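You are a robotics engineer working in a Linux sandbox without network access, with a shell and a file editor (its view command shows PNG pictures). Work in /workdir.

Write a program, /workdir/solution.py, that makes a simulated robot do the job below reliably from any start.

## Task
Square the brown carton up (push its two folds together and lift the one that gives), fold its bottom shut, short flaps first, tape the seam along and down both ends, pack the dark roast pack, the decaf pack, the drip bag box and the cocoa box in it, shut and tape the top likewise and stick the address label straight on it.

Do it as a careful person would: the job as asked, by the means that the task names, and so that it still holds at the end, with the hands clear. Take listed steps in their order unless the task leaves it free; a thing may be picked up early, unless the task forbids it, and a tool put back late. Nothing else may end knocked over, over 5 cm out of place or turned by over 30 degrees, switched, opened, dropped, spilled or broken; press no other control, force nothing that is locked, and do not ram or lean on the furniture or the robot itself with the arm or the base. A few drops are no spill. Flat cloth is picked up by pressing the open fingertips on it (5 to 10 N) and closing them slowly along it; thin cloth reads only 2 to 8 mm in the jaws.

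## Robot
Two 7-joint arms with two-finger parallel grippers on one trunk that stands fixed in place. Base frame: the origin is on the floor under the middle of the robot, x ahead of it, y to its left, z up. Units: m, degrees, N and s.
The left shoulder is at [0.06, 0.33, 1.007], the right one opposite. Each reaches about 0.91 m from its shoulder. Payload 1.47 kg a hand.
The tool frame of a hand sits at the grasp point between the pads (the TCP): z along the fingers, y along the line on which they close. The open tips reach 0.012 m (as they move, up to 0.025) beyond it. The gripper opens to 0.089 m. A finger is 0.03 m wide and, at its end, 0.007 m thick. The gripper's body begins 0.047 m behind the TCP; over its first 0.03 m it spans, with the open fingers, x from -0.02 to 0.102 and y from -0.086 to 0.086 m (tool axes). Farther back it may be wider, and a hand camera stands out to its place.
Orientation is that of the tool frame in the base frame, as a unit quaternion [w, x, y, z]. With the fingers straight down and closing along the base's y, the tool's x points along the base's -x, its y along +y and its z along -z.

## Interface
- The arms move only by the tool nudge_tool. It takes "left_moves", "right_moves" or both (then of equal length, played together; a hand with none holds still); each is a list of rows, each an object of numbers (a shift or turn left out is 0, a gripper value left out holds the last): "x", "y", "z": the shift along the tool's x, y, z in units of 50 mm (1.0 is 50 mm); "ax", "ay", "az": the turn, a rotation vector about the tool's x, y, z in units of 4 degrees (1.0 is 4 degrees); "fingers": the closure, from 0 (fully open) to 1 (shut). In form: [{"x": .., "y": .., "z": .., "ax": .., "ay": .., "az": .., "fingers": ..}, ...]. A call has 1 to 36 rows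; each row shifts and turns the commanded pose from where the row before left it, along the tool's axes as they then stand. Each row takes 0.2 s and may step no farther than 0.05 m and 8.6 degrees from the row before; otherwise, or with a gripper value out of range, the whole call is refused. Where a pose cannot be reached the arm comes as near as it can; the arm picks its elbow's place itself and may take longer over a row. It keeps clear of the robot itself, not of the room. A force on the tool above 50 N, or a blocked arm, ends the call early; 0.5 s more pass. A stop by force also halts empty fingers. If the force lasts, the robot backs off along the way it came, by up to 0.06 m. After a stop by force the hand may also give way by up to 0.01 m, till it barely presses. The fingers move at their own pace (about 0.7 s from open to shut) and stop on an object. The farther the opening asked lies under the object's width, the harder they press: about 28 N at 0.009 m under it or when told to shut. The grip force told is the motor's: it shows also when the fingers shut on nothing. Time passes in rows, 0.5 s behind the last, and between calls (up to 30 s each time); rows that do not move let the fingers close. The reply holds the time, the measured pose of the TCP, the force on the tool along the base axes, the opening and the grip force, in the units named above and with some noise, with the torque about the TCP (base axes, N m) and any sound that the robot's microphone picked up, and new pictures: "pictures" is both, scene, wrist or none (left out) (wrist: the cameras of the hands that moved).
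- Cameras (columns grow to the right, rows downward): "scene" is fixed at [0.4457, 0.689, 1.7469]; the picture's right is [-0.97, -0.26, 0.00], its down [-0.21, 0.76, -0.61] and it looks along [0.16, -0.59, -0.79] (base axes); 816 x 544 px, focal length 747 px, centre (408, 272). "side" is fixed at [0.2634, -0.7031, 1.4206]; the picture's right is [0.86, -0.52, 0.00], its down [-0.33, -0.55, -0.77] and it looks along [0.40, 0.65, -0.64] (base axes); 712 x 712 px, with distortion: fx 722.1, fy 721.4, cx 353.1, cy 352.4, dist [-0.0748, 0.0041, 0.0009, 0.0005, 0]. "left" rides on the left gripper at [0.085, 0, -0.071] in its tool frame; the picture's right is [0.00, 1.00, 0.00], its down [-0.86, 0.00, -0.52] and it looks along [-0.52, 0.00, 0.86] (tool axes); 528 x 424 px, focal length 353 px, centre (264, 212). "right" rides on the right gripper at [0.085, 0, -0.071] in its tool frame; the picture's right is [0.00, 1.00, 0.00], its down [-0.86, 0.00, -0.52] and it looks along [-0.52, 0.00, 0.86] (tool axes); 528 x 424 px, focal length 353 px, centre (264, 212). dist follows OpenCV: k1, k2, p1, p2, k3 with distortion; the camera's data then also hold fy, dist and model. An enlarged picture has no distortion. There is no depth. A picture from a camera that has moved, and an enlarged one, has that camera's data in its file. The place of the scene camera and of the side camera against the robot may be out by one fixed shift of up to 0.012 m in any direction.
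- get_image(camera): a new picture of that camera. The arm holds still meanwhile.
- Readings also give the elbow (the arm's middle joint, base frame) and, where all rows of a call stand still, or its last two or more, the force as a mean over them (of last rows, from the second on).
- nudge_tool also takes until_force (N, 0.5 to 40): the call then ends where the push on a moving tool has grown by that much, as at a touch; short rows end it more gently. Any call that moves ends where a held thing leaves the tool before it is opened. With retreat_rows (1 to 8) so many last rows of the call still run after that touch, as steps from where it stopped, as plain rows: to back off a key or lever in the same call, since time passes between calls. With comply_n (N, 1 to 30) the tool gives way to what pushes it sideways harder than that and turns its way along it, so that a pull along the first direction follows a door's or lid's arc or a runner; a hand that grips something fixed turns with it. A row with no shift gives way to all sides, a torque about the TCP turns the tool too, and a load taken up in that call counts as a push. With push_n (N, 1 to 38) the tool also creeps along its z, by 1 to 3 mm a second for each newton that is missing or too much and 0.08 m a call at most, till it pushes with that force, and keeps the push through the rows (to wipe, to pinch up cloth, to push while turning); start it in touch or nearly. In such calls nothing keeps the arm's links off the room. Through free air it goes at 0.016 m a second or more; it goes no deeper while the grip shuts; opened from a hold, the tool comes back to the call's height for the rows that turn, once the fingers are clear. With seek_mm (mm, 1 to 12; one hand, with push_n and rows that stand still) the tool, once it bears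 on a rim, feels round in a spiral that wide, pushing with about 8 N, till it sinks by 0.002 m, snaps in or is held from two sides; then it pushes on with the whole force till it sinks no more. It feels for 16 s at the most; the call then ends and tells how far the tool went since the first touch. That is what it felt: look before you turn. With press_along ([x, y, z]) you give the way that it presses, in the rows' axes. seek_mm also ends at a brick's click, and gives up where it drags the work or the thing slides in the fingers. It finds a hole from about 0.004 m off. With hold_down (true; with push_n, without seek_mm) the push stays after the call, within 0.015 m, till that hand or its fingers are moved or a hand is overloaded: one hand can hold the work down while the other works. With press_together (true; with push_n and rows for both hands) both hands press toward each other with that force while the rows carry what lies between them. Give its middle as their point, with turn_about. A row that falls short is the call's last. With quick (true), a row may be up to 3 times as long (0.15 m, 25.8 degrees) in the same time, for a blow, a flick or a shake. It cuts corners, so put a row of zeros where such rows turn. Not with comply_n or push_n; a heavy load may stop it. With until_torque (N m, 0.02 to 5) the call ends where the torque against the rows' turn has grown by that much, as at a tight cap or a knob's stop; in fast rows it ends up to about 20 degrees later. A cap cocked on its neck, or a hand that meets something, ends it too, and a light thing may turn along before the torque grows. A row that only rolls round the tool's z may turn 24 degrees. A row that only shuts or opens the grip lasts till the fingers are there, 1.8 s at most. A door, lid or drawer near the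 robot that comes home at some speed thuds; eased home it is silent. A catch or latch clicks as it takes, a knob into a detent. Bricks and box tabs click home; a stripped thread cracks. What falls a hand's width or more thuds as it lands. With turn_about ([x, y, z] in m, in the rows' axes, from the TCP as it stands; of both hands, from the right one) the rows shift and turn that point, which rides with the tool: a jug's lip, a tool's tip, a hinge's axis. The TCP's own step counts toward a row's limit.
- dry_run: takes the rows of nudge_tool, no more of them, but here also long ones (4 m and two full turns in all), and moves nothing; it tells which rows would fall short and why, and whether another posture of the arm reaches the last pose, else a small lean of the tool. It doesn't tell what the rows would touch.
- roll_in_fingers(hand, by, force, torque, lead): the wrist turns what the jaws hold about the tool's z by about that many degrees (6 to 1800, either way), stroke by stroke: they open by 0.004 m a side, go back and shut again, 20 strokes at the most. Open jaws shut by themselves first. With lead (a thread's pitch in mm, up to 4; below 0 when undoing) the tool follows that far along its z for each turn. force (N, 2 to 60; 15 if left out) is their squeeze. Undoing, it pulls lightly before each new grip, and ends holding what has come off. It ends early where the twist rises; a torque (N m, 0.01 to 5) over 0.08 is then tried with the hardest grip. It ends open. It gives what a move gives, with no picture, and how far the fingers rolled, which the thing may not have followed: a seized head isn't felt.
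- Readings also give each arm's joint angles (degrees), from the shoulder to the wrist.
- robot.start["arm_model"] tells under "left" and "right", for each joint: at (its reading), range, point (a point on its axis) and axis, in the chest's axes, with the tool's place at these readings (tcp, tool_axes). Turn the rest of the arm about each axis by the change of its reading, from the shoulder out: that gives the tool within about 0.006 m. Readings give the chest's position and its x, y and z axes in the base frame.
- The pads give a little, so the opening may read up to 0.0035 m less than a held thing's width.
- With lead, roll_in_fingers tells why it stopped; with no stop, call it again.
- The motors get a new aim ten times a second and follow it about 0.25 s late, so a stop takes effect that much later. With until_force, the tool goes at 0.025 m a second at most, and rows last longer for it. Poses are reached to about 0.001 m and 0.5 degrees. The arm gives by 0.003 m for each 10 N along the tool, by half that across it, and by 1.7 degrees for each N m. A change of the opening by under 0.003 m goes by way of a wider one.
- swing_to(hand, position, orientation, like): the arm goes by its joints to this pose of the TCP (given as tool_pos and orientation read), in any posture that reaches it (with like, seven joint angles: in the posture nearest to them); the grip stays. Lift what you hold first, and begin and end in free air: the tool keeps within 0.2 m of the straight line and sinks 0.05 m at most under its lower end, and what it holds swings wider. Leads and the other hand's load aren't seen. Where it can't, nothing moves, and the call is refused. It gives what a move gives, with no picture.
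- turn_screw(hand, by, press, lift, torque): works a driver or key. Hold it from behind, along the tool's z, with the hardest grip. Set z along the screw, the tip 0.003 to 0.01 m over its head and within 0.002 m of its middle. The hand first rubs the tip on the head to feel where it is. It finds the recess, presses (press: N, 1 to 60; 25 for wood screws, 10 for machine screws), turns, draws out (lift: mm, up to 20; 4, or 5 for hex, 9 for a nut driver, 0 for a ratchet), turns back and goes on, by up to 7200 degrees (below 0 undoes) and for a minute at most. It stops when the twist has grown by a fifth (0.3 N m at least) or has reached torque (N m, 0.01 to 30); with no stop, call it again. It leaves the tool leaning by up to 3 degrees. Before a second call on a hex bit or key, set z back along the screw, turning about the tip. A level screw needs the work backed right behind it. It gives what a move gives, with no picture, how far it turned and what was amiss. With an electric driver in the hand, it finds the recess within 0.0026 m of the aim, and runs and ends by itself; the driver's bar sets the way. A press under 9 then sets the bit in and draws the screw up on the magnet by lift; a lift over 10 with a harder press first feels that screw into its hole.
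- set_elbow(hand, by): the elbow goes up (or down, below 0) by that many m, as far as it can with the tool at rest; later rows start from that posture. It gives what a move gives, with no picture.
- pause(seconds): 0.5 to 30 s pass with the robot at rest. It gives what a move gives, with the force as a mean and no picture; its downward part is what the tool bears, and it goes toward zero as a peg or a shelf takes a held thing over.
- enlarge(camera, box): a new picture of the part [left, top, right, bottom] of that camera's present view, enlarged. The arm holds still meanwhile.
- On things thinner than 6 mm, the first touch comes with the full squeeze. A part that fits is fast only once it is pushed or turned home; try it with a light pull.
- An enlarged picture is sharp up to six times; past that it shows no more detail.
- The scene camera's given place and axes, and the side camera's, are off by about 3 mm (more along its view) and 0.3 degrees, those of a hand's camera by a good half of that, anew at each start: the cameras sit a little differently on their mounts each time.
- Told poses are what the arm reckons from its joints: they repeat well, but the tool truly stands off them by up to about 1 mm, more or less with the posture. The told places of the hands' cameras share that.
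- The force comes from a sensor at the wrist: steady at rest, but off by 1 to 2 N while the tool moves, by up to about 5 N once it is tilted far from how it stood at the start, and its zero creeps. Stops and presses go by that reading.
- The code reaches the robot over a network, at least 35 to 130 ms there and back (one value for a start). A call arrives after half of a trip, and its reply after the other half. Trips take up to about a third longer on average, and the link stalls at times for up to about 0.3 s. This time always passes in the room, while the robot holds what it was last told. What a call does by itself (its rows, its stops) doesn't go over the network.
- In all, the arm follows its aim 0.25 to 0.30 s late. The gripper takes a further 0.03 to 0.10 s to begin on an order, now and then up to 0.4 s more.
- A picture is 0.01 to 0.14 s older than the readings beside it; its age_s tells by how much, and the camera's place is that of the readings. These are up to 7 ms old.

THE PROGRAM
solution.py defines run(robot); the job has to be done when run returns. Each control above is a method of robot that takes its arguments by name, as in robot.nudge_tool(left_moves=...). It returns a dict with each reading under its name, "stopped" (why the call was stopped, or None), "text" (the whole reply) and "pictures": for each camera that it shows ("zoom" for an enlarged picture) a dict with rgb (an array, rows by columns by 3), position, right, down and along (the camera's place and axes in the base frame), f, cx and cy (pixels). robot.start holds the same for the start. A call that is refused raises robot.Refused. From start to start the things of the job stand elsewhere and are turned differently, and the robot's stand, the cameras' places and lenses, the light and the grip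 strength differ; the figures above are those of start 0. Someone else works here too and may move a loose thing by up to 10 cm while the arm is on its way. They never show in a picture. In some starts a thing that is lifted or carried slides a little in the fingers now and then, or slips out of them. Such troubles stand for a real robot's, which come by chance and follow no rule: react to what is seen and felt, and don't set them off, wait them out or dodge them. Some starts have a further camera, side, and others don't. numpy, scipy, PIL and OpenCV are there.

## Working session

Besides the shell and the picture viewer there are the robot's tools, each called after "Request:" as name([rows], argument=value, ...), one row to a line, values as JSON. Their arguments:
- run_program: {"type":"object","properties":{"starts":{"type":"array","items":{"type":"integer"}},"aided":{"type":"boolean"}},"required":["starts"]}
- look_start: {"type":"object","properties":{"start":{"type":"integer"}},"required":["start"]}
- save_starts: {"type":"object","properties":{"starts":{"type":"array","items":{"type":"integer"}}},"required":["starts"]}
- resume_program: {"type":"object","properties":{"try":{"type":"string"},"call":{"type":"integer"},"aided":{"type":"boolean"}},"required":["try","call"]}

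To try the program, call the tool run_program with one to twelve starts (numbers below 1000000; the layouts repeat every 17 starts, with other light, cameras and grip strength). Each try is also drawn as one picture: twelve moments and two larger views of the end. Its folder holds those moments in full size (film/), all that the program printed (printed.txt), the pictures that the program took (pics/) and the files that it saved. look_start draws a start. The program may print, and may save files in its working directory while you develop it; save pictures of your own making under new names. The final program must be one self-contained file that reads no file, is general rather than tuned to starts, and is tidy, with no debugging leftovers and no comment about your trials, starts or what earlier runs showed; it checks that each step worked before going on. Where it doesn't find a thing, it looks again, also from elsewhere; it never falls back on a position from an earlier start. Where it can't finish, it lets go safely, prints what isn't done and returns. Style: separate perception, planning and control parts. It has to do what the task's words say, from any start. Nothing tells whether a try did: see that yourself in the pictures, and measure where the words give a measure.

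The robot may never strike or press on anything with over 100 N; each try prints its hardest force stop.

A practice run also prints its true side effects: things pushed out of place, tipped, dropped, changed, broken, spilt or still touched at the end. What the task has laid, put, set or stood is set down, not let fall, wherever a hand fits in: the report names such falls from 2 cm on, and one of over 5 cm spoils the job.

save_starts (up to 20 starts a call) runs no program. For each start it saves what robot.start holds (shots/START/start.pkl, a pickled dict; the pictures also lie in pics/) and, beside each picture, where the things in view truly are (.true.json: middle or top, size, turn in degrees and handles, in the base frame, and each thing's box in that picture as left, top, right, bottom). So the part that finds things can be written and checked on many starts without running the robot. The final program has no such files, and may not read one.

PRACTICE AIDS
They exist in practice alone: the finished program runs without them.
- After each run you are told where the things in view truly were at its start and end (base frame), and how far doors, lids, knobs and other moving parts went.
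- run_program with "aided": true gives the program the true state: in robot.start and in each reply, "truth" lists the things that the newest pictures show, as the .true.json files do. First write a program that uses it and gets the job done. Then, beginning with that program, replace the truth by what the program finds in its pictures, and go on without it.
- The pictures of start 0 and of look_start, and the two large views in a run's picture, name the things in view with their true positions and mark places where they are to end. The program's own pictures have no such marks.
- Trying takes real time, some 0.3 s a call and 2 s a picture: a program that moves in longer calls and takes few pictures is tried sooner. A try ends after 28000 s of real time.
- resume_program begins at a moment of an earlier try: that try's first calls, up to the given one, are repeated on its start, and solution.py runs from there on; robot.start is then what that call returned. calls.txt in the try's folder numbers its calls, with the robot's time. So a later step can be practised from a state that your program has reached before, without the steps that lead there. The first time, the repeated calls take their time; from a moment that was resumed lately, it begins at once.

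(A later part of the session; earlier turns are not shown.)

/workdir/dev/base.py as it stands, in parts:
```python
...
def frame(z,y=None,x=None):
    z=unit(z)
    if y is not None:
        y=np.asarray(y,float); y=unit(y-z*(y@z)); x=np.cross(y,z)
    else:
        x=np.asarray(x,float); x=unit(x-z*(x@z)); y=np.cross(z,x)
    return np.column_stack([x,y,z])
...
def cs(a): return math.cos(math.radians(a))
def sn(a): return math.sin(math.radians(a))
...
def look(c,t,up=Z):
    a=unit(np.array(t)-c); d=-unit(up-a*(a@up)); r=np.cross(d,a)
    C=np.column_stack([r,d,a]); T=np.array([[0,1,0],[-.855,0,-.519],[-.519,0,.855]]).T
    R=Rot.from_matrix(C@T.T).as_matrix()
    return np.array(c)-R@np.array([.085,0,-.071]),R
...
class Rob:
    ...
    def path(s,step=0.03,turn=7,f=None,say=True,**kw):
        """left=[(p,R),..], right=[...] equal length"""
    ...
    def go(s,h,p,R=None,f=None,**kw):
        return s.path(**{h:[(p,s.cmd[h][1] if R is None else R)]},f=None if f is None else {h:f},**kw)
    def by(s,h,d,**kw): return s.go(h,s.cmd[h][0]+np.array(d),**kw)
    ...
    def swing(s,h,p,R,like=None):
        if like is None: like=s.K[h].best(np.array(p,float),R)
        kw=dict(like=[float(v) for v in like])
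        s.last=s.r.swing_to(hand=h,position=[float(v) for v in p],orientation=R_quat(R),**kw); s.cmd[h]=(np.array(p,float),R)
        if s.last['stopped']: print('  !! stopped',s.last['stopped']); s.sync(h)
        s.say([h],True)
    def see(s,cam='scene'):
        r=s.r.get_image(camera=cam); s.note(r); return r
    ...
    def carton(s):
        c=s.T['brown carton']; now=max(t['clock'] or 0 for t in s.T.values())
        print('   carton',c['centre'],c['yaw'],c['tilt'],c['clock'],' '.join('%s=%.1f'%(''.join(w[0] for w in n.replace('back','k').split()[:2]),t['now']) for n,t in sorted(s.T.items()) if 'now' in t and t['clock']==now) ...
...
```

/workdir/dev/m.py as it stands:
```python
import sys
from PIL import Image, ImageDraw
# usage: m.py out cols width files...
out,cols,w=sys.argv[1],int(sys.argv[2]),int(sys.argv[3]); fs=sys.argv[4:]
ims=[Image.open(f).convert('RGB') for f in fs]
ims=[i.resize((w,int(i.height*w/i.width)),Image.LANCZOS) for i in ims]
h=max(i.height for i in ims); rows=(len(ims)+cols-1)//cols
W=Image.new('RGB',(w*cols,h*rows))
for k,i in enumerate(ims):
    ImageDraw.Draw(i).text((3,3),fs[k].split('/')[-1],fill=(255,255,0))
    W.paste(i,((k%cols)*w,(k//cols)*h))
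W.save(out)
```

View /workdir/start0/pics/000_scene.png

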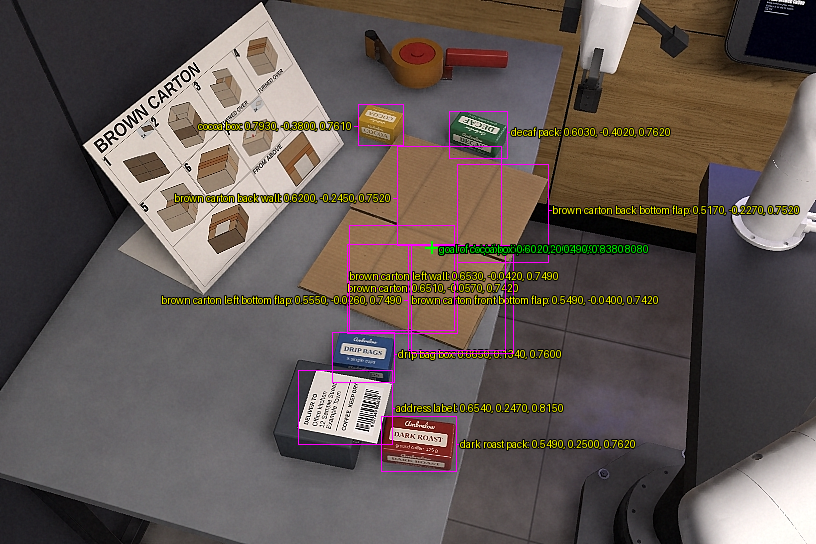

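```bash
cd /workdir; cat runs/011_start7/calls.txt; cat runs/011_start7/printed.txt; ls v; ls runs/011_start7 runs/011_start7/*/; cat shots/7/pics/000_scene.true.json | head -c 5000
```

```text
1 3.7 s swing_to
2 7.0 s swing_to
3 10.4 s nudge_tool
4 12.2 s nudge_tool
5 14.4 s nudge_tool
6 18.2 s nudge_tool
7 20.8 s nudge_tool
8 24.6 s nudge_tool
9 26.8 s nudge_tool
10 29.0 s nudge_tool
11 29.1 s get_image
12 32.6 s pause
13 34.0 s nudge_tool
14 36.0 s nudge_tool
15 37.4 s nudge_tool
16 39.2 s nudge_tool
17 39.3 s get_image
18 41.1 s nudge_tool
19 42.9 s nudge_tool
20 43.0 s get_image
21 44.4 s nudge_tool
22 45.8 s nudge_tool
23 47.2 s nudge_tool
24 48.6 s nudge_tool
25 50.0 s nudge_tool
26 51.4 s nudge_tool
27 53.4 s nudge_tool
28 63.9 s pause
29 64.0 s get_image
t3.7/4 r [450 -300 1050] e[0.0 -0.3 -0.3] 0.2 F[0.1 0.1 0.3] w88.8 q[0 -17 -2 122 12 76 -5]
t7.0/9 l [450 300 1050] e[-0.4 -0.2 -0.5] 0.2 F[0.4 -0.2 -0.2] w88.8 q[-0 -17 -2 122 12 76 -5]
t20.8/34 l [657 215 804] e[2.0 15.1 -0.2] 1.5 F[-0.6 17.2 1.1] w0.0 | r [677 -208 772] e[2.3 -14.9 -0.6] 1.6 F[0.5 -17.2 -0.8] w0.0
   carton [0.656, 0.099, 0.76] -90.0 10 20.8 kb=0.0 kt=0.0 kw=168.7 fb=0.0 ft=0.0 lb=0.0 lt=0.0 lw=11.3
t24.6/43 l [656 145 933] e[1.3 2.9 3.3] 0.6 F[0.2 4.6 3.2] w0.0 | r [676 -215 770] e[0.5 -3.9 -0.0] 0.6 F[0.5 -5.4 -1.2] w0.0
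   carton [0.655, 0.062, 0.828] -90.0 51 24.6 kb=0.0 kt=0.0 kw=126.4 fb=0.0 ft=0.0 lb=0.0 lt=0.0 lw=53.6
t26.8/49 l [656 82 968] e[1.3 1.4 4.2] 0.1 F[-0.2 2.6 4.2] w0.0 | r [676 -218 767] e[0.5 -2.3 -0.3] 0.2 F[0.8 -4.1 -1.1] w0.0
   carton [0.655, 0.03, 0.847] -90.0 71 26.8 kb=0.0 kt=0.0 kw=106.0 fb=0.0 ft=0.0 lb=0.0 lt=0.0 lw=74.0
t29.0/54 l [656 10 979] e[0.9 -0.0 5.0] 0.6 F[0.4 1.4 5.1] w0.0 | r [676 -219 767] e[0.6 0.3 0.8] 0.3 F[0.0 -3.4 0.3] w0.0
   carton [0.654, -0.006, 0.853] 90.0 92 29.0 kb=0.0 kt=0.0 kw=88.4 fb=0.0 ft=0.0 lb=0.0 lt=0.0 lw=91.6
t34.0/66 l [656 -26 973] e[0.5 0.2 2.1] 0.4 F[0.2 1.2 2.1] w0.0 | r [675 -219 767] e[-0.1 1.7 0.6] 0.4 F[-0.4 -2.3 -0.4] w0.0
   carton [0.654, -0.017, 0.85] 91.0 105 34.0 kb=0.0 kt=0.0 kw=74.9 ft=0.0 lb=0.0 lt=0.0 lw=105.1 rt=0.1 rw=105.1
   carton [0.654, -0.017, 0.85] 91.0 105 None kb=0.0
t41.1/84 l [655 -80 954] e[0.1 -0.2 0.6] 0.3 F[0.1 0.8 0.3] w0.0
   carton [0.652, -0.044, 0.842] 91.0 120 41.1 kt=0.0 kw=60.8 fb=0.0 ft=0.0 lb=0.0 lt=0.0 lw=119.2 rw=119.2
t42.9/88 l [655 -127 922] e[-0.4 -0.6 -0.6] 0.3 F[-0.2 0.3 -0.1] w0.0
   carton [0.658, -0.071, 0.825] 87.0 133 42.9 kb=0.5 kt=0.0 kw=46.8 fb=0.0 ft=0.0 lb=0.0 lt=0.0 lw=133.2 rw=133.2
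t44.4/92 l [655 -98 947] e[0.0 -0.3 0.9] 0.3 F[0.1 0.4 -0.1] w0.0
   carton [0.659, -0.055, 0.836] 87.0 123 44.4 kb=0.5 kt=0.0 kw=56.6 fb=0.0 ft=0.0 lb=0.0 lt=0.0 lw=123.4
t45.8/95 l [655 -64 964] e[0.4 -0.9 1.7] 0.3 F[0.8 -1.2 2.4] w0.0
   carton [0.659, -0.038, 0.845] 86.0 114 45.8 kb=0.5 kt=0.0 kw=66.4 fb=0.0 ft=0.0 lb=0.0 lt=0.0 lw=113.6
t47.2/98 l [656 -27 976] e[0.8 -0.7 3.4] 0.6 F[1.5 -1.3 4.4] w0.0
   carton [0.659, -0.02, 0.851] 85.0 104 47.2 kb=0.5 kt=0.0 kw=76.5 fb=0.0 ft=0.0 lb=0.0 lt=0.0 lw=103.5
t48.6/101 l [656 11 981] e[1.0 -0.1 5.3] 0.8 F[1.6 -0.5 7.0] w0.0
   carton [0.659, -0.001, 0.854] 71.0 94 48.6 kb=0.5 kt=0.0 kw=86.5 fb=0.0 ft=0.0 lb=0.0 lt=0.0 lw=93.5
t50.0/105 l [657 49 981] e[1.8 1.4 6.8] 0.4 F[1.6 1.2 7.8] w0.0
   carton [0.66, 0.019, 0.854] -82.0 83 50.0 kb=0.5 kt=0.0 kw=96.9 fb=0.0 ft=0.0 lb=0.0 lt=0.0 lw=83.1
t51.4/108 l [657 86 972] e[1.9 2.8 6.2] 0.5 F[1.7 2.0 7.6] w0.0
   carton [0.661, 0.037, 0.85] -89.0 73 51.4 kb=0.5 kt=0.0 kw=106.5 fb=0.0 ft=0.0 lb=0.0 lt=0.0 lw=73.5
t53.4/112 l [655 132 986] e[0.3 -0.8 0.5] 0.1 F[0.1 -0.1 -0.7] w0.0
   carton [0.658, 0.06, 0.838] -91.0 60 53.4 kb=0.5 kt=0.0 kw=120.1 fb=0.0 ft=0.0 lb=0.0 lt=0.0 lw=59.9
   carton [0.658, 0.061, 0.837] -91.0 59 None rw=133.2
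a.png
g0.png
g1.png
g2.png
g3.png
g4.png
g5.png
sc0.png
sc1.png
sc2.png
runs/011_start7:
calls.txt
film
film.png
pics
printed.txt
solution.py

runs/011_start7/film/:
00_0s.png
01_7s.png
02_12s.png
03_18s.png
04_25s.png
05_29s.png
06_39s.png
07_43s.png
08_49s.png
09_64s.png
10_64s.png
11_64s.png

runs/011_start7/pics/:
000_left.json
000_left.png
000_right.json
000_right.png
000_scene.json
000_scene.png
000_side.json
000_side.png
005_scene.json
005_scene.png
014_scene.json
014_scene.png
021_scene.json
021_scene.png
024_scene.json
024_scene.png
035_scene.json
035_scene.png
{"time_s": 0.0, "things": [{"name": "brown carton", "centre": [0.655, 0.1, 0.742], "size": [0.22, 0.111, 0.004], "yaw": -90.0, "tilt": 0, "foot_top_z": [0.74, 0.743]}, {"name": "dark roast pack", "centre": [0.588, 0.28, 0.762], "size": [0.1, 0.055, 0.044], "yaw": -95.0, "tilt": 0, "foot_top_z": [0.74, 0.784], "box": [256, 191, 294, 241]}, {"name": "brown carton inside", "top": [0.605, 0.099, 0.838], "size": [0.208, 0.178], "yaw": -90.0}, {"name": "decaf pack", "centre": [0.587, -0.27, 0.762], "size": [0.1, 0.055, 0.044], "yaw": -26.0, "tilt": 0, "foot_top_z": [0.74, 0.784], "box": [347, 427, 412, 469]}, {"name": "drip bag box", "centre": [0.876, 0.254, 0.76], "size": [0.085, 0.055, 0.04], "yaw": -134.0, "tilt": 0, "foot_top_z": [0.74, 0.78], "box": [383, 161, 417, 203]}, {"name": "cocoa box", "centre": [0.754, -0.317, 0.761], "size": [0.075, 0.05, 0.042], "yaw": -1.0, "tilt": 0, "foot_top_z": [0.74, 0.782], "box": [457, 402, 515, 456]}, {"name": "address label", "centre": [0.636, 0.43, 0.815], "size": [0.092, 0.11, 0.0], "yaw": -94.0, "tilt": 0, "foot_top_z": [0.814, 0.816], "box": [241, 130, 299, 168]}, {"name": "brown carton back bottom flap", "centre": [0.551, -0.091, 0.752], "handles": [[0.512, -0.126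, 0.752]], "moves": "turns", "axis": [0.0, -1.0, 0.0], "pivot": [0.599, -0.091, 0.752], "now": 0.0, "shut_open": [90.0, 0.0], "box": [276, 310, 369, 433]}, {"name": "brown carton right bottom flap", "centre": [0.555, -0.106, 0.745], "handles": [[0.515, -0.075, 0.744]], "moves": "turns", "axis": [0.0, 1.0, -0.03], "pivot": [0.603, -0.106, 0.745], "now": -0.0, "shut_open": [90.0, 0.0], "box": [319, 408, 369, 433]}, {"name": "brown carton back wall", "centre": [0.655, -0.09, 0.752], "moves": "turns", "axis": [-1.0, 0.0, 0.0], "pivot": [0.655, -0.2, 0.75], "now": 178.0, "shut_open": [90.0, 0.0], "box": [323, 287, 429, 410]}, {"name": "brown carton right wall", "centre": [0.655, -0.106, 0.745], "moves": "turns", "axis": [-1.0, 0.0, 0.0], "pivot": [0.655, -0.01, 0.743], "now": 2.0, "shut_open": [90.0, 0.0], "box": [374, 383, 427, 409]}, {"name": "brown carton front bottom flap", "centre": [0.551, 0.099, 0.742], "handles": [[0.511, 0.135, 0.742]], "moves": "turns", "axis": [0.0, 1.0, 0.0], "pivot": [0.599, 0.099, 0.742], "now": 0.0, "shut_open": [90.0, 0.0], "box": [248, 259, 323, 329]}, {"name": "brown carton left bottom flap", "centre": [0.555, 0.114, 0.749], "handles": [[0.515, 0.084, 0.75]], "moves": "turns", "axis": [0.0, -1.0, 0.03], "pivot": [0.603, 0.115, 0.749], "now": 0.0, "shut_open": [90.0, 0.0], "box": [250, 242, 325, 327]}, {"name": "brown carton left wall", "centre": [0.654, 0.115, 0.749], "moves": "turns", "axis": [-1.0, 0.0, 0.0], "pivot": [0.655, 0.02, 0.751], "now": 2.0, "shut_open": [90.0, 0.0], "box": [293, 224, 375, 308]}, {"name": "brown carton back top flap", "centre": [0.759, -0.09, 0.752], "handles": [[0.799, -0.09, 0.752]], "moves": "turns", "axis": [0.0, 1.0, 0.0], "pivot": [0.711, -0.09, 0.752], "now": 0.0, "shut_open": [90.0, 0.0], "box": [377, 271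, 475, 380]}, {"name": "brown carton right top flap", "centre": [0.755, -0.105, 0.745], "handles": [[0.795, -0.105, 0.745]], "moves": "turns", "axis": [0.0, -1.0, 0.03], "pivot": [0.707, -0.105, 0.745], "now": -0.0, "shut_open": [90.0, 0.0], "box": [429, 359, 473, 381]}]}
```

```bash
cd /workdir; ls runs/002_start0/pics runs/003_start0/pics; ls -la v
```

```text
runs/002_start0/pics:
000_left.json
000_left.png
000_right.json
000_right.png
000_scene.json
000_scene.png
000_side.json
000_side.png
001_right.json
001_right.png
002_right.json
002_right.png
003_zoom.json
003_zoom.png
004_right.json
004_right.png
006_right.json
006_right.png

runs/003_start0/pics:
000_left.json
000_left.png
000_right.json
000_right.png
000_scene.json
000_scene.png
000_side.json
000_side.png
001_zoom.json
001_zoom.png
004_right.json
004_right.png
005_zoom.json
005_zoom.png
008_right.json
008_right.png
009_zoom.json
009_zoom.png
010_zoom.json
010_zoom.png
014_right.json
014_right.png
total 13940
drwxr-xr-x 2 agent agent    4096 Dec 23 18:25 .
drwxr-xr-x 8 agent agent    4096 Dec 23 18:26 ..
-rw-r--r-- 1 agent agent 2186950 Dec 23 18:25 a.png
-rw-r--r-- 1 agent agent  297055 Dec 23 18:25 g0.png
-rw-r--r-- 1 agent agent  262934 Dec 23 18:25 g1.png
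-rw-r--r-- 1 agent agent  296742 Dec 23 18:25 g2.png
-rw-r--r-- 1 agent agent  261818 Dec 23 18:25 g3.png
-rw-r--r-- 1 agent agent  296004 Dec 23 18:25 g4.png
-rw-r--r-- 1 agent agent  265479 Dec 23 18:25 g5.png
-rw-r--r-- 1 agent agent 3676841 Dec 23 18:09 sc0.png
-rw-r--r-- 1 agent agent 3458579 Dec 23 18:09 sc1.png
-rw-r--r-- 1 agent agent 3248118 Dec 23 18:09 sc2.png
```

View /workdir/runs/011_start7/film.png

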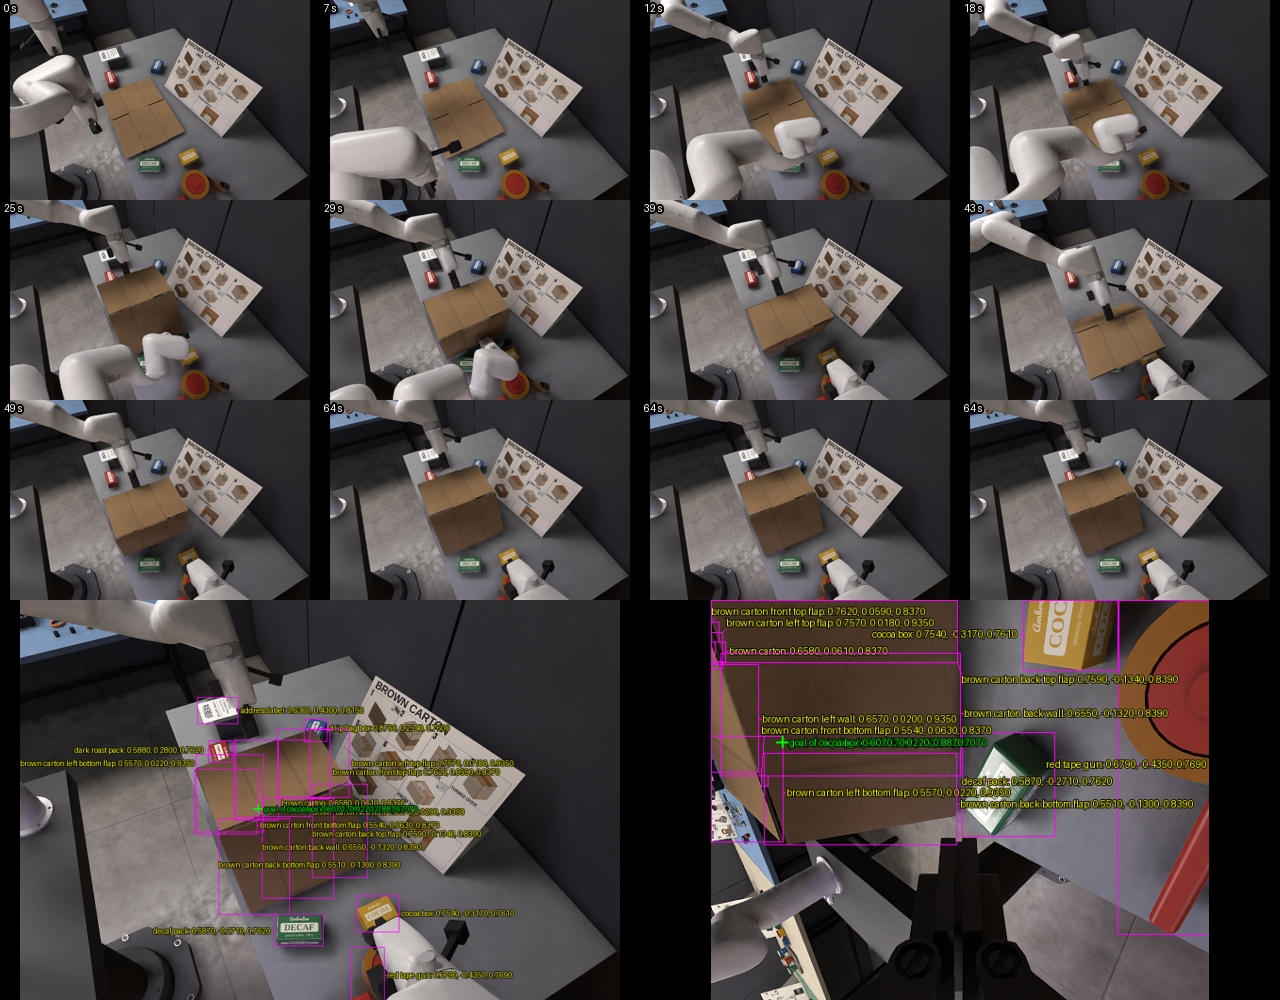

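```bash
cd /workdir; python3 dev/m.py v/a.png 2 700 runs/002_start0/pics/003_zoom.png runs/003_start0/pics/001_zoom.png runs/003_start0/pics/005_zoom.png runs/003_start0/pics/009_zoom.png runs/003_start0/pics/010_zoom.png runs/003_start0/pics/014_right.png
```

```text
(no output)
```

View /workdir/v/a.png

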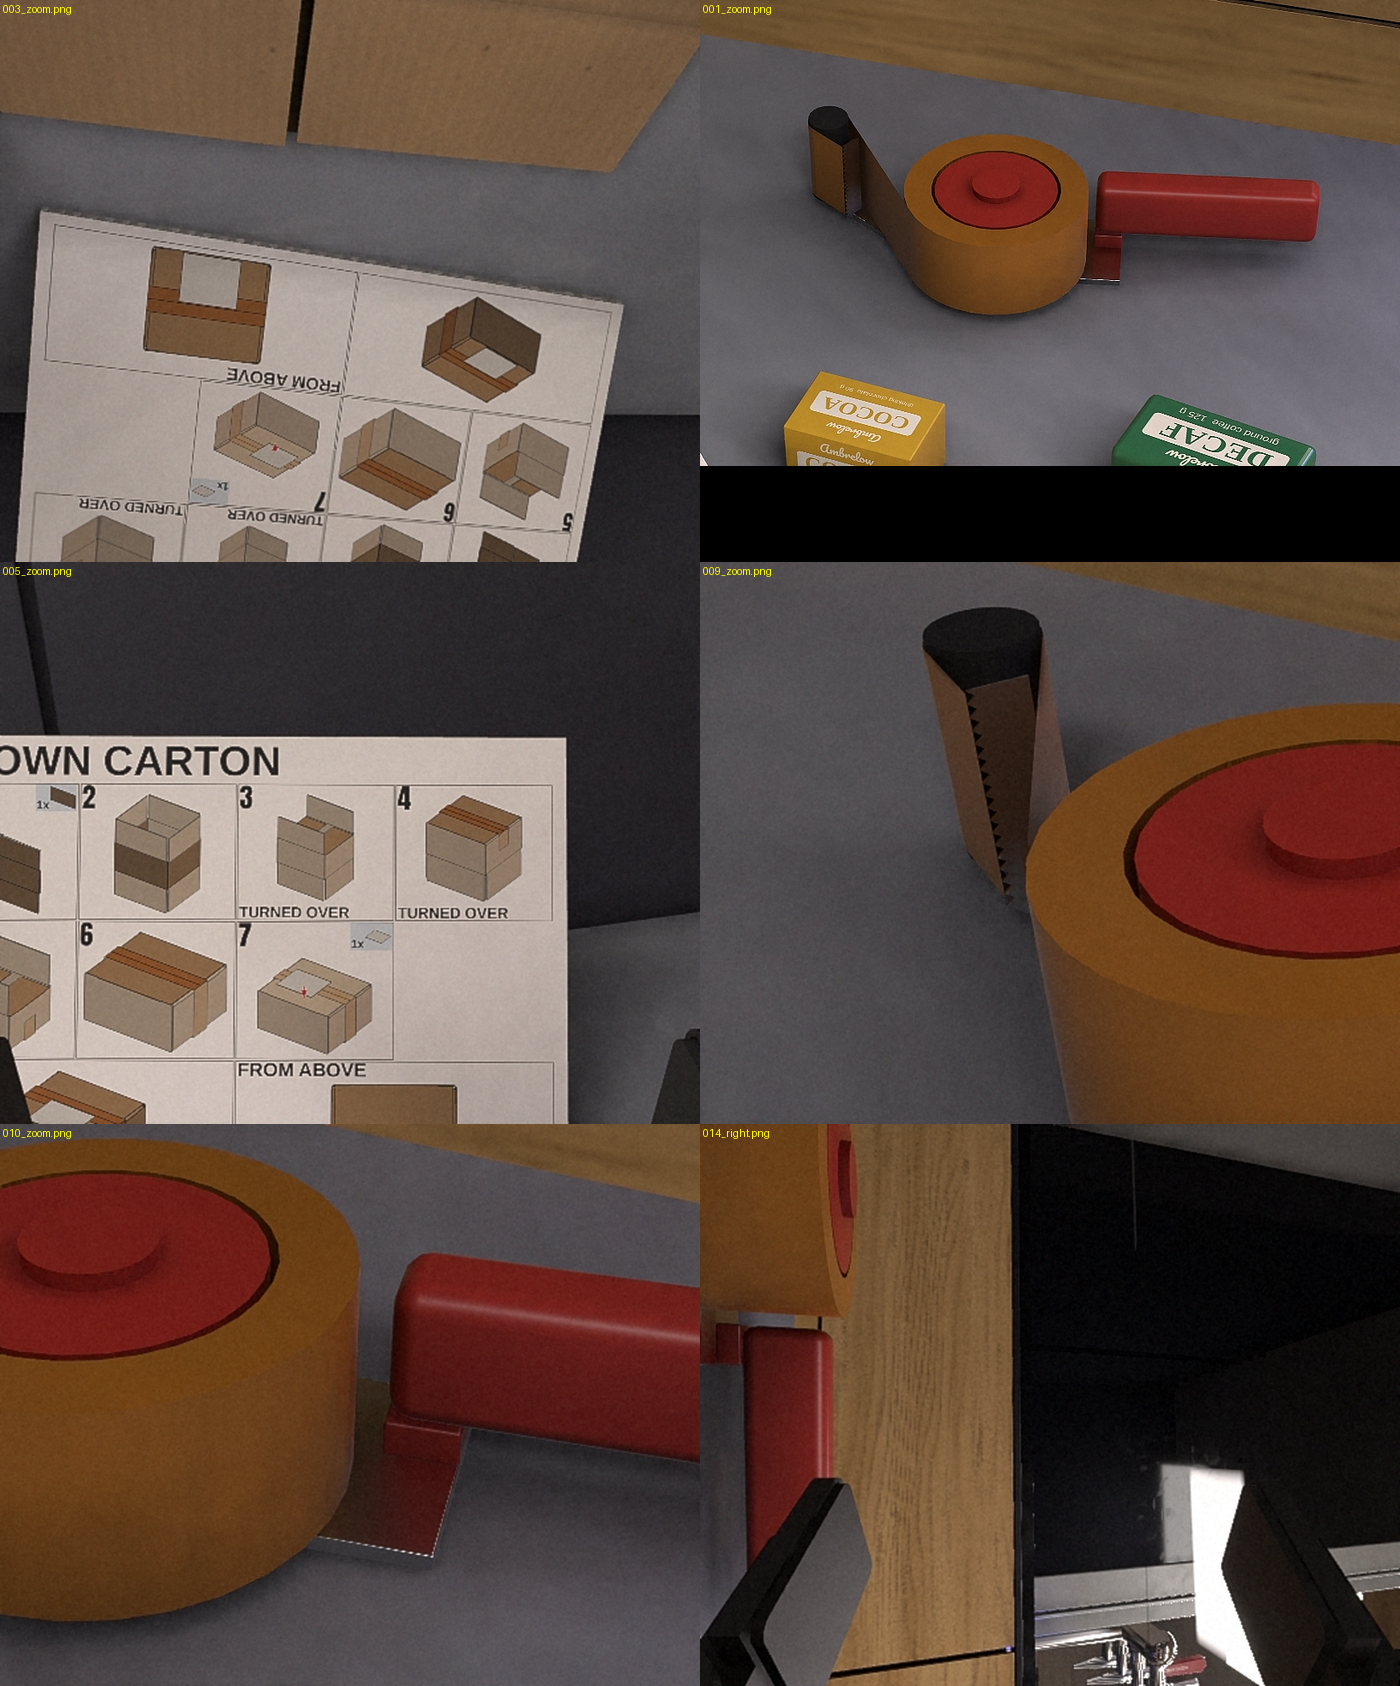

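```bash
cd /workdir; cat runs/014_start7/calls.txt | head -5; head -12 runs/014_start7/printed.txt
cat > dev/e6.py <<'EOF'
def run(robot):
    b=Rob(robot); b.see(); u=-Y; zl=0.0032
    b.path(left=[(b.cmd['left'][0]-0.04*u,b.cmd['left'][1])],right=[(b.cmd['right'][0]-0.04*u,b.cmd['right'][1])],step=0.008); b.carton()
    t=b.T['left wall']; c=np.array(b.T['brown carton']['centre']); a=t['now']; B=c+0.11*cs(a)*u; B[2]=0.74; print('B',B,a)
    def L(a,r,t=45,off=0):
        R=frame(-Z*cs(t)+u*sn(t),y=u); n=-sn(a)*u+cs(a)*-Z
        return B-r*cs(a)*u+(zl+r*sn(a))*Z+n*off-R@np.array([0,0.006,0.0245]),R
    b.path(left=[L(a,.218) for a in (94,97,100,103,106)]); b.carton()
    b.by('right',0.03*u+0.01*Z,step=0.005,say=False); b.by('right',0.1*u+0.1*Z,say=False);b.by('right',0.2*u+0.1*Z,say=False); b.see(); b.carton()
    def P(a): return L(a,np.interp(a,[105,125],[.218,.195]),np.interp(a,[130,170],[45,20]),np.interp(a,[105,125,150],[0,0.004,0.012]))
    last=106
    for top in (150,165,176):
        b.path(left=[P(a) for a in np.linspace(last,top,20)],step=0.02); b.see(); b.carton()
        for a1 in (130,115,100,85,70):
            b.path(left=[L(a,.195,np.interp(a,[130,170],[45,20]),0.008) for a in np.linspace(top,a1,10)],step=0.02,say=a1>100); b.carton(); top=a1
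        b.see(); last=70
EOF
cd dev; cat base.py kin.py e6.py > ../solution.py
```

```text
1 3.7 s swing_to
2 7.0 s swing_to
3 10.4 s nudge_tool
4 12.2 s nudge_tool
5 14.4 s nudge_tool
t34.1/14 l [656 179 979] e[0.3 -0.9 3.4] 0.3 F[-0.1 0.7 8.5] w0.0 | r [675 -48 768] e[-0.6 1.1 0.9] 0.2 F[-0.3 -5.0 2.1] w0.0
   carton [0.654, 0.165, 0.853] 90.0 92 34.1 kb=0.0 kt=0.0 kw=87.9 ft=0.0 lb=0.0 lt=0.0 lw=92.1 rt=0.1 rw=92.1
   carton [0.654, 0.165, 0.853] 90.0 92 None kb=0.0
   carton [0.651, 0.238, 0.791] -89.0 26 44.6 kb=-0.0 kt=-0.0 kw=152.2 fb=-0.0 ft=-0.0 lb=0.0 lt=0.0 lw=27.8
B [0.651  0.1407 0.74  ]
  !! stopped in row 12 (left hand): the force on the tool passed its limit at 60 N (the reading
  !! stopped in row 8 (left hand): the force on the tool passed its limit at 52 N (the readings
t49.5/46 l [657 367 835] e[0.0 0.0 0.0] 0.0 F[0.6 -0.4 -0.4] w0.0
   carton [0.651, 0.238, 0.791] -89.0 26 49.5 kt=-0.0 kw=152.2 fb=-0.0 ft=-0.0 lb=0.0 lt=0.0 lw=27.8
t63.9/74 l [652 272 903] e[0.5 2.5 0.4] 0.5 F[-0.3 -0.1 -0.3] w0.0
   carton [0.646, -0.05, 0.742] -92.0 0 63.9 kb=0.0 kt=0.3 kw=151.5 lb=0.1 lw=28.5 rb=0.2 rt=0.8
   carton [0.646, -0.05, 0.742] -92.0 0 64.7 kb=0.0 kt=0.3 kw=151.5 lb=0.1 lw=28.5 rb=0.2 rw=28.5
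```

Request:
resume_program(try="014_start7", call=12, aided=true)

```text
start 7: the program ran to its end; ended at 101 s after 31 calls; force stops 1, the hardest at 55 N; side effects: none; picture: runs/015_start7/film.png
truly, at the start (base frame, m): brown carton middle [0.655, 0.1, 0.742], turned -90.0 degrees; dark roast pack middle [0.588, 0.28, 0.762], turned -95.0 degrees; brown carton inside top [0.605, 0.099, 0.838], turned -90.0 degrees; decaf pack middle [0.587, -0.27, 0.762], turned -26.0 degrees; drip bag box middle [0.876, 0.254, 0.76], turned -134.0 degrees; cocoa box middle [0.754, -0.317, 0.761], turned -1.0 degrees; address label middle [0.636, 0.43, 0.815], turned -94.0 degrees; brown carton back bottom flap middle [0.551, -0.091, 0.752], turned to 0.0 degrees (shut 90.0, open 0.0); brown carton right bottom flap middle [0.555, -0.106, 0.745], turned to -0.0 degrees (shut 90.0, open 0.0); brown carton back wall middle [0.655, -0.09, 0.752], turned to 178.0 degrees (shut 90.0, open 0.0); brown carton right wall middle [0.655, -0.106, 0.745], turned to 2.0 degrees (shut 90.0, open 0.0); brown carton front bottom flap middle [0.551, 0.099, 0.742], turned to 0.0 degrees (shut 90.0, open 0.0); brown carton left bottom flap middle [0.555, 0.114, 0.749], turned to 0.0 degrees (shut 90.0, open 0.0); brown carton left wall middle [0.654, 0.115, 0.749], turned to 2.0 degrees (shut 90.0, open 0.0); brown carton back top flap middle [0.759, -0.09, 0.752], turned to 0.0 degrees (shut 90.0, open 0.0); brown carton right top flap middle [0.755, -0.105, 0.745], turned to -0.0 degrees (shut 90.0, open 0.0)
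truly, at the end (base frame, m): brown carton middle [0.643, -0.212, 0.862], turned 89.0 degrees; dark roast pack middle [0.583, 0.304, 0.762], turned -89.0 degrees; decaf pack middle [0.587, -0.279, 0.762], turned -20.0 degrees; drip bag box middle [0.876, 0.254, 0.76], turned -134.0 degrees; cocoa box middle [0.754, -0.317, 0.761], turned -1.0 degrees; address label middle [0.636, 0.43, 0.815], turned -94.0 degrees; brown carton front top flap middle [0.747, -0.213, 0.862], turned to 0.0 degrees (shut 90.0, open 0.0); brown carton left wall middle [0.643, -0.248, 0.8], turned to 37.6 degrees (shut 90.0, open 0.0); label feeder middle [0.664, 0.429, 0.777], turned -94.0 degrees; brown carton left top flap middle [0.743, -0.249, 0.8], turned to 0.1 degrees (shut 90.0, open 0.0); brown carton front bottom flap middle [0.539, -0.21, 0.862], turned to -0.1 degrees (shut 90.0, open 0.0); red tape gun middle [0.679, -0.435, 0.769], turned -2.0 degrees; brown carton left bottom flap middle [0.543, -0.245, 0.801], turned to 1.2 degrees (shut 90.0, open 0.0); brown carton right wall middle [0.646, -0.025, 0.803], turned to 37.6 degrees (shut 90.0, open 0.0); brown carton right top flap middle [0.746, -0.027, 0.803], turned to 0.1 degrees (shut 90.0, open 0.0); brown carton back top flap middle [0.75, -0.063, 0.742], turned to 0.1 degrees (shut 90.0, open 0.0)
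truly, parts that move: brown carton back bottom flap turns from 90 (shut) to 0 (open) degrees: 0 at the start, 0 to 0 on the way, 0 at the end; brown carton right bottom flap turns from 90 (shut) to 0 (open) degrees: -0 at the start, -0 to 0.2 on the way, 0.2 at the end; brown carton back wall turns from 90 (shut) to 0 (open) degrees: 178 at the start, 45 to 178 on the way, 142.4 at the end; brown carton right wall turns from 90 (shut) to 0 (open) degrees: 2 at the start, 2 to 135 on the way, 37.6 at the end; brown carton front bottom flap turns from 90 (shut) to 0 (open) degrees: 0 at the start, -0.1 to 0 on the way, -0.1 at the end; brown carton left bottom flap turns from 90 (shut) to 0 (open) degrees: 0 at the start, 0 to 1.2 on the way, 1.2 at the end; brown carton left wall turns from 90 (shut) to 0 (open) degrees: 2 at the start, 2 to 135 on the way, 37.6 at the end; brown carton back top flap turns from 90 (shut) to 0 (open) degrees: 0 at the start, 0 to 0.1 on the way, 0.1 at the end
0
   carton [0.651, 0.193, 0.845] 91.0 114 None rt=0.1
  !! stopped in row 20 (left hand): the force on the tool passed its limit at 55 N (the reading
t47.8/34 l [659 63 914] e[0.0 0.0 0.0] 0.0 F[2.0 -0.9 2.7] w0.0
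   carton [0.651, 0.122, 0.867] 90.0 163 None 
t51.1/41 l [654 110 909] e[-0.1 0.9 -1.5] 0.5 F[0.2 -0.2 0.3] w0.0
   carton [0.647, 0.065, 0.887] 90.0 180 51.1 kw=48.2 fb=0.0 ft=0.0 lt=0.1 lw=131.8 rb=0.2 rt=0.1 rw=131.8
t53.8/46 l [654 154 934] e[-0.3 0.7 -2.1] 0.5 F[-0.1 -0.5 -0.1] w0.0
   carton [0.647, -0.028, 0.932] 90.0 180 53.8 fb=0.0 ft=0.0 lb=0.1 lt=0.1 lw=100.1 rb=0.2 rt=0.1 rw=100.1
   carton [0.647, -0.069, 0.935] 90.0 180 56.4 ft=0.0 lb=0.1 lt=0.1 lw=87.8 rb=0.2 rt=0.1 rw=87.8
   carton [0.647, -0.069, 0.935] 90.0 180 59.0 ft=0.0 lb=0.1 lt=0.1 lw=87.8 rb=0.2 rt=0.1 rw=87.8
   carton [0.647, -0.069, 0.935] 90.0 180 61.6 ft=0.0 lb=0.1 lt=0.1 lw=87.8 rb=0.2 rt=0.1 rw=87.8
t66.7/68 l [653 38 823] e[-1.3 0.6 -2.2] 0.1 F[0.1 0.2 0.2] w0.0
   carton [0.647, -0.145, 0.916] 90.0 180 None 
t69.5/73 l [654 110 909] e[-0.4 0.1 -1.8] 0.3 F[0.2 0.0 -0.3] w0.0
   carton [0.647, -0.147, 0.915] 90.0 180 69.5 kw=116.9 fb=0.0 ft=0.0 lb=0.1 lt=0.1 lw=63.1 rb=0.2 rt=0.1 rw=63.1
t72.1/75 l [654 154 935] e[-0.3 0.1 -1.3] 0.4 F[0.1 -0.1 -0.5] w0.0
   carton [0.647, -0.147, 0.915] 90.0 180 72.1 kw=116.9 fb=0.0 ft=0.0 lb=0.1 lt=0.1 lw=63.1 rb=0.2 rt=0.1 rw=63.1
   carton [0.647, -0.147, 0.915] 90.0 180 74.7 fb=0.0 ft=0.0 lb=0.1 lt=0.1 lw=63.1 rb=0.2 rt=0.1 rw=63.1
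   carton [0.647, -0.147, 0.915] 90.0 180 77.3 fb=0.0 ft=0.0 lb=0.1 lt=0.1 lw=63.1 rb=0.2 rt=0.1 rw=63.1
   carton [0.647, -0.147, 0.915] 90.0 180 79.9 fb=0.0 ft=0.0 lb=0.1 lt=0.1 lw=63.1 rb=0.2 rt=0.1 rw=63.1
t86.4/101 l [654 28 790] e[-0.3 0.9 0.2] 0.6 F[-0.6 0.5 3.1] w0.0
   carton [0.643, -0.22, 0.85] 89.0 180 None 
t89.8/108 l [654 109 909] e[-0.5 -0.4 -1.7] 0.5 F[-0.3 0.0 -0.4] w0.0
   carton [0.643, -0.212, 0.862] 89.0 180 89.8 kw=142.4 fb=-0.1 ft=0.0 lb=1.2 lt=0.1 lw=37.6 rb=0.2 rt=0.1 rw=37.6
t92.4/112 l [654 154 935] e[-0.2 0.0 -1.2] 0.5 F[-0.3 -0.2 -0.5] w0.0
   carton [0.643, -0.212, 0.862] 89.0 180 92.4 kw=142.4 fb=-0.1 ft=0.0 lb=1.2 lt=0.1 lw=37.6 rb=0.2 rt=0.1 rw=37.6
   carton [0.643, -0.212, 0.862] 89.0 180 95.0 fb=-0.1 ft=0.0 lb=1.2 lt=0.1 lw=37.6 rb=0.2 rt=0.1 rw=37.6
   carton [0.643, -0.212, 0.862] 89.0 180 98.4 fb=-0.1 ft=0.0 lb=1.2 lt=0.1 lw=37.6 rb=0.2 rt=0.1 rw=37.6
   carton [0.643, -0.212, 0.862] 89.0 180 101.0 kw=142.4 fb=-0.1 ft=0.0 lb=1.2 lt=0.1 lw=37.6 rt=0.1 rw=37.6
```

```bash
cd /workdir; head -12 runs/015_start7/printed.txt; cat runs/015_start7/calls.txt | sed -n 10,22p; python3 dev/m.py v/a.png 3 500 runs/015_start7/film/0[2-7]*.png
```

```text
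t35.8/5 l [656 219 980] e[-0.1 -0.3 0.7] 0.1 F[-1.6 0.8 8.8] w0.0 | r [675 -10 768] e[0.3 -1.6 0.4] 0.2 F[-0.2 -5.8 2.3] w0.0
   carton [0.654, 0.204, 0.853] 91.0 92 35.8 kb=0.0 kt=0.0 kw=88.3 ft=0.0 lb=0.0 lt=0.0 lw=91.7 rt=0.1 rw=91.7
B [0.654  0.2073 0.74  ] 91.7
t37.4/9 l [654 168 963] e[0.2 -1.2 -3.1] 0.5 F[0.7 -0.3 4.6] w0.0
   carton [0.652, 0.193, 0.845] 91.0 114 37.4 kb=0.0 kt=0.0 kw=66.0 fb=0.0 ft=0.0 lb=0.0 lt=0.0 lw=114.0 rw=114.0
   carton [0.651, 0.193, 0.845] 91.0 114 None rt=0.1
  !! stopped in row 20 (left hand): the force on the tool passed its limit at 55 N (the reading
t47.8/34 l [659 63 914] e[0.0 0.0 0.0] 0.0 F[2.0 -0.9 2.7] w0.0
   carton [0.651, 0.122, 0.867] 90.0 163 None 
t51.1/41 l [654 110 909] e[-0.1 0.9 -1.5] 0.5 F[0.2 -0.2 0.3] w0.0
   carton [0.647, 0.065, 0.887] 90.0 180 51.1 kw=48.2 fb=0.0 ft=0.0 lt=0.1 lw=131.8 rb=0.2 rt=0.1 rw=131.8
t53.8/46 l [654 154 934] e[-0.3 0.7 -2.1] 0.5 F[-0.1 -0.5 -0.1] w0.0
10 29.0 s nudge_tool
11 29.1 s get_image
12 34.1 s nudge_tool
13 34.1 s get_image
14 35.8 s nudge_tool
15 37.4 s nudge_tool
16 39.4 s nudge_tool
17 41.1 s nudge_tool
18 43.3 s nudge_tool
19 43.4 s get_image
20 47.8 s nudge_tool
21 47.9 s get_image
22 51.1 s nudge_tool
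```

View /workdir/v/a.png

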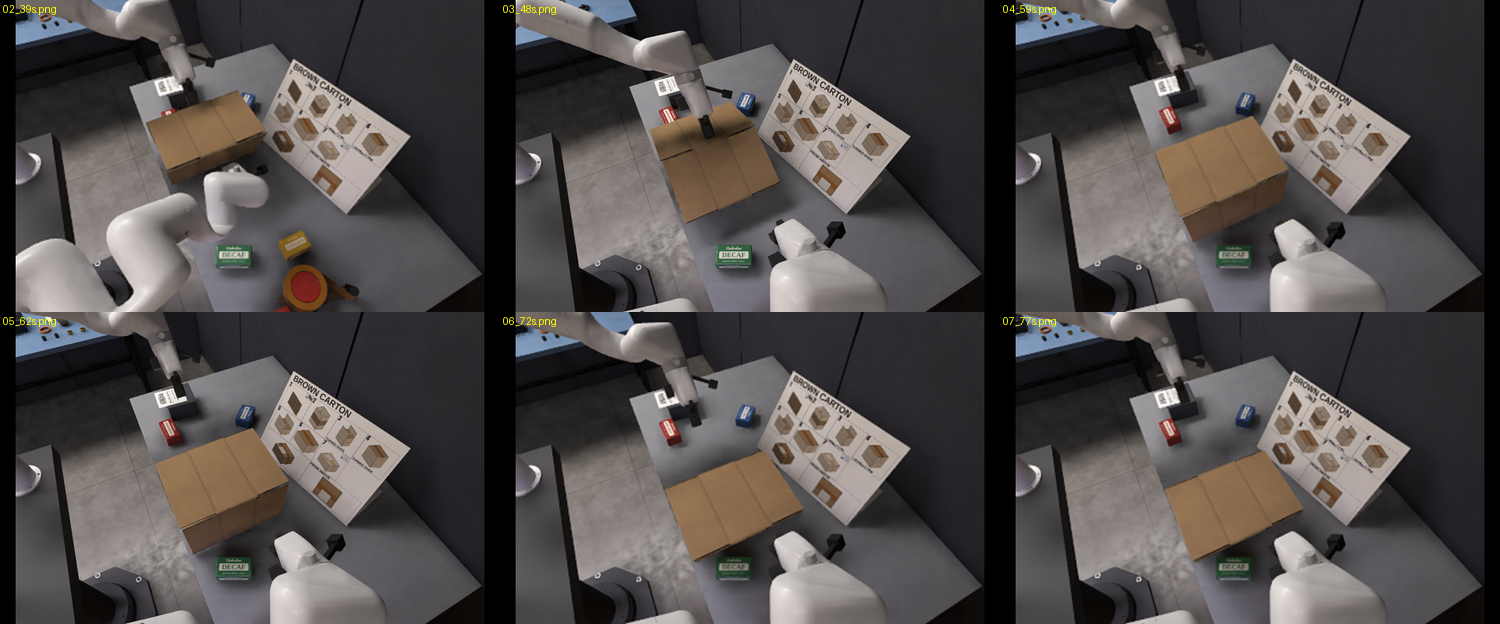

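```bash
cd /workdir
python3 - <<'EOF'
import json,glob
for s in range(17):
    for f in sorted(glob.glob(f'shots/{s}/pics/*.true.json')):
        T=[t for t in json.load(open(f))['things'] if 'gun' in t['name']]
        if T: print(s,{k:v for k,v in T[0].items() if k not in('box','name')}); break
EOF
cat > dev/e7.py <<'EOF'
def run(robot):
    b=Rob(robot)
    R=frame(-Z,y=-Y)
    b.swing('right',[0.45,-0.4,1.05],R)
    p,R=look(np.array([0.679,-0.435,1.06]),[0.679,-0.435,0.76],up=X); b.go('right',p,R); b.see('right'); print(b.T['red tape gun'])
    for x in (0.81,0.69,0.57):
        p,R=look(np.array([x-.03,-0.435,1.0]),[x,-0.435,0.76],up=X); b.go('right',p,R); b.see('right')
EOF
cd dev; cat base.py kin.py e7.py > ../solution.py
```

```text
6 {'centre': [0.689, -0.561, 0.769], 'size': [0.307, 0.125, 0.058], 'yaw': 10.0, 'tilt': 0, 'foot_top_z': [0.74, 0.798], 'handles': [[0.6, -0.595, 0.769]]}
12 {'centre': [0.751, -0.523, 0.769], 'size': [0.307, 0.125, 0.058], 'yaw': -13.0, 'tilt': 0, 'foot_top_z': [0.74, 0.798], 'handles': [[0.656, -0.519, 0.769]]}
13 {'centre': [0.689, -0.461, 0.769], 'size': [0.307, 0.125, 0.058], 'yaw': 10.0, 'tilt': 0, 'foot_top_z': [0.74, 0.798], 'handles': [[0.6, -0.495, 0.769]]}
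```

Request:
run_program(starts=[7], aided=true)

```text
start 7: the program ran to its end; ended at 11 s after 9 calls; force stops 0; side effects: none; picture: runs/016_start7/film.png
truly, at the start (base frame, m): brown carton middle [0.655, 0.1, 0.742], turned -90.0 degrees; dark roast pack middle [0.588, 0.28, 0.762], turned -95.0 degrees; brown carton inside top [0.605, 0.099, 0.838], turned -90.0 degrees; decaf pack middle [0.587, -0.27, 0.762], turned -26.0 degrees; drip bag box middle [0.876, 0.254, 0.76], turned -134.0 degrees; cocoa box middle [0.754, -0.317, 0.761], turned -1.0 degrees; address label middle [0.636, 0.43, 0.815], turned -94.0 degrees; brown carton back bottom flap middle [0.551, -0.091, 0.752], turned to 0.0 degrees (shut 90.0, open 0.0); brown carton right bottom flap middle [0.555, -0.106, 0.745], turned to -0.0 degrees (shut 90.0, open 0.0); brown carton back wall middle [0.655, -0.09, 0.752], turned to 178.0 degrees (shut 90.0, open 0.0); brown carton right wall middle [0.655, -0.106, 0.745], turned to 2.0 degrees (shut 90.0, open 0.0); brown carton front bottom flap middle [0.551, 0.099, 0.742], turned to 0.0 degrees (shut 90.0, open 0.0); brown carton left bottom flap middle [0.555, 0.114, 0.749], turned to 0.0 degrees (shut 90.0, open 0.0); brown carton left wall middle [0.654, 0.115, 0.749], turned to 2.0 degrees (shut 90.0, open 0.0); brown carton back top flap middle [0.759, -0.09, 0.752], turned to 0.0 degrees (shut 90.0, open 0.0); brown carton right top flap middle [0.755, -0.105, 0.745], turned to -0.0 degrees (shut 90.0, open 0.0)
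truly, at the end (base frame, m): brown carton middle [0.655, 0.1, 0.742], turned -90.0 degrees; dark roast pack middle [0.588, 0.28, 0.762], turned -95.0 degrees; brown carton inside top [0.605, 0.099, 0.838], turned -90.0 degrees; decaf pack middle [0.587, -0.27, 0.762], turned -26.0 degrees; drip bag box middle [0.876, 0.254, 0.76], turned -134.0 degrees; cocoa box middle [0.754, -0.317, 0.761], turned -1.0 degrees; address label middle [0.636, 0.43, 0.815], turned -94.0 degrees; red tape gun middle [0.679, -0.435, 0.769], turned -2.0 degrees; brown carton left bottom flap middle [0.555, 0.114, 0.749], turned to 0.0 degrees (shut 90.0, open 0.0); brown carton right bottom flap middle [0.555, -0.106, 0.745], turned to -0.0 degrees (shut 90.0, open 0.0); brown carton front bottom flap middle [0.551, 0.099, 0.742], turned to 0.0 degrees (shut 90.0, open 0.0); brown carton back bottom flap middle [0.551, -0.091, 0.752], turned to 0.0 degrees (shut 90.0, open 0.0); brown carton right wall middle [0.655, -0.106, 0.745], turned to 2.0 degrees (shut 90.0, open 0.0); brown carton back wall middle [0.655, -0.09, 0.752], turned to 178.0 degrees (shut 90.0, open 0.0); brown carton left wall middle [0.654, 0.115, 0.749], turned to 2.0 degrees (shut 90.0, open 0.0); brown carton right top flap middle [0.755, -0.105, 0.745], turned to -0.0 degrees (shut 90.0, open 0.0)
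truly, parts that move: brown carton back bottom flap turns from 90 (shut) to 0 (open) degrees: 0 at the start, 0 to 0 on the way, 0 at the end; brown carton right bottom flap turns from 90 (shut) to 0 (open) degrees: -0 at the start, -0 to -0 on the way, -0 at the end; brown carton back wall turns from 90 (shut) to 0 (open) degrees: 178 at the start, 178 to 178 on the way, 178 at the end; brown carton right wall turns from 90 (shut) to 0 (open) degrees: 2 at the start, 2 to 2 on the way, 2 at the end; brown carton front bottom flap turns from 90 (shut) to 0 (open) degrees: 0 at the start, 0 to 0 on the way, 0 at the end; brown carton left bottom flap turns from 90 (shut) to 0 (open) degrees: 0 at the start, 0 to 0 on the way, 0 at the end; brown carton left wall turns from 90 (shut) to 0 (open) degrees: 2 at the start, 2 to 2 on the way, 2 at the end; brown carton back top flap turns from 90 (shut) to 0 (open) degrees: 0 at the start, 0 to 0 on the way, 0 at the end
t3.6/5 r [449 -400 1049] e[-0.7 -0.4 -0.6] 0.3 F[-0.1 0.3 -0.1] w88.8 q[-5 -16 -4 120 -1 76 -9]
t5.8/8 r [643 -436 956] e[-0.1 -0.6 1.2] 0.3 F[0.3 0.0 0.2] w88.8
{'name': 'red tape gun', 'centre': [0.679, -0.435, 0.769], 'size': [0.307, 0.125, 0.058], 'yaw': -2.0, 'tilt': 0, 'foot_top_z': [0.74, 0.798], 'handles': [[0.585, -0.45, 0.769]], 'clock': None}
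t7.6/12 r [757 -435 892] e[-0.1 0.1 0.2] 0.3 F[0.0 0.0 -0.6] w88.8
t9.1/15 r [637 -435 891] e[-0.5 -0.2 -0.6] 0.3 F[0.1 0.0 -0.8] w88.8
t10.6/17 r [518 -435 892] e[0.1 -0.2 0.7] 0.3 F[0.3 0.3 -0.3] w88.8
```

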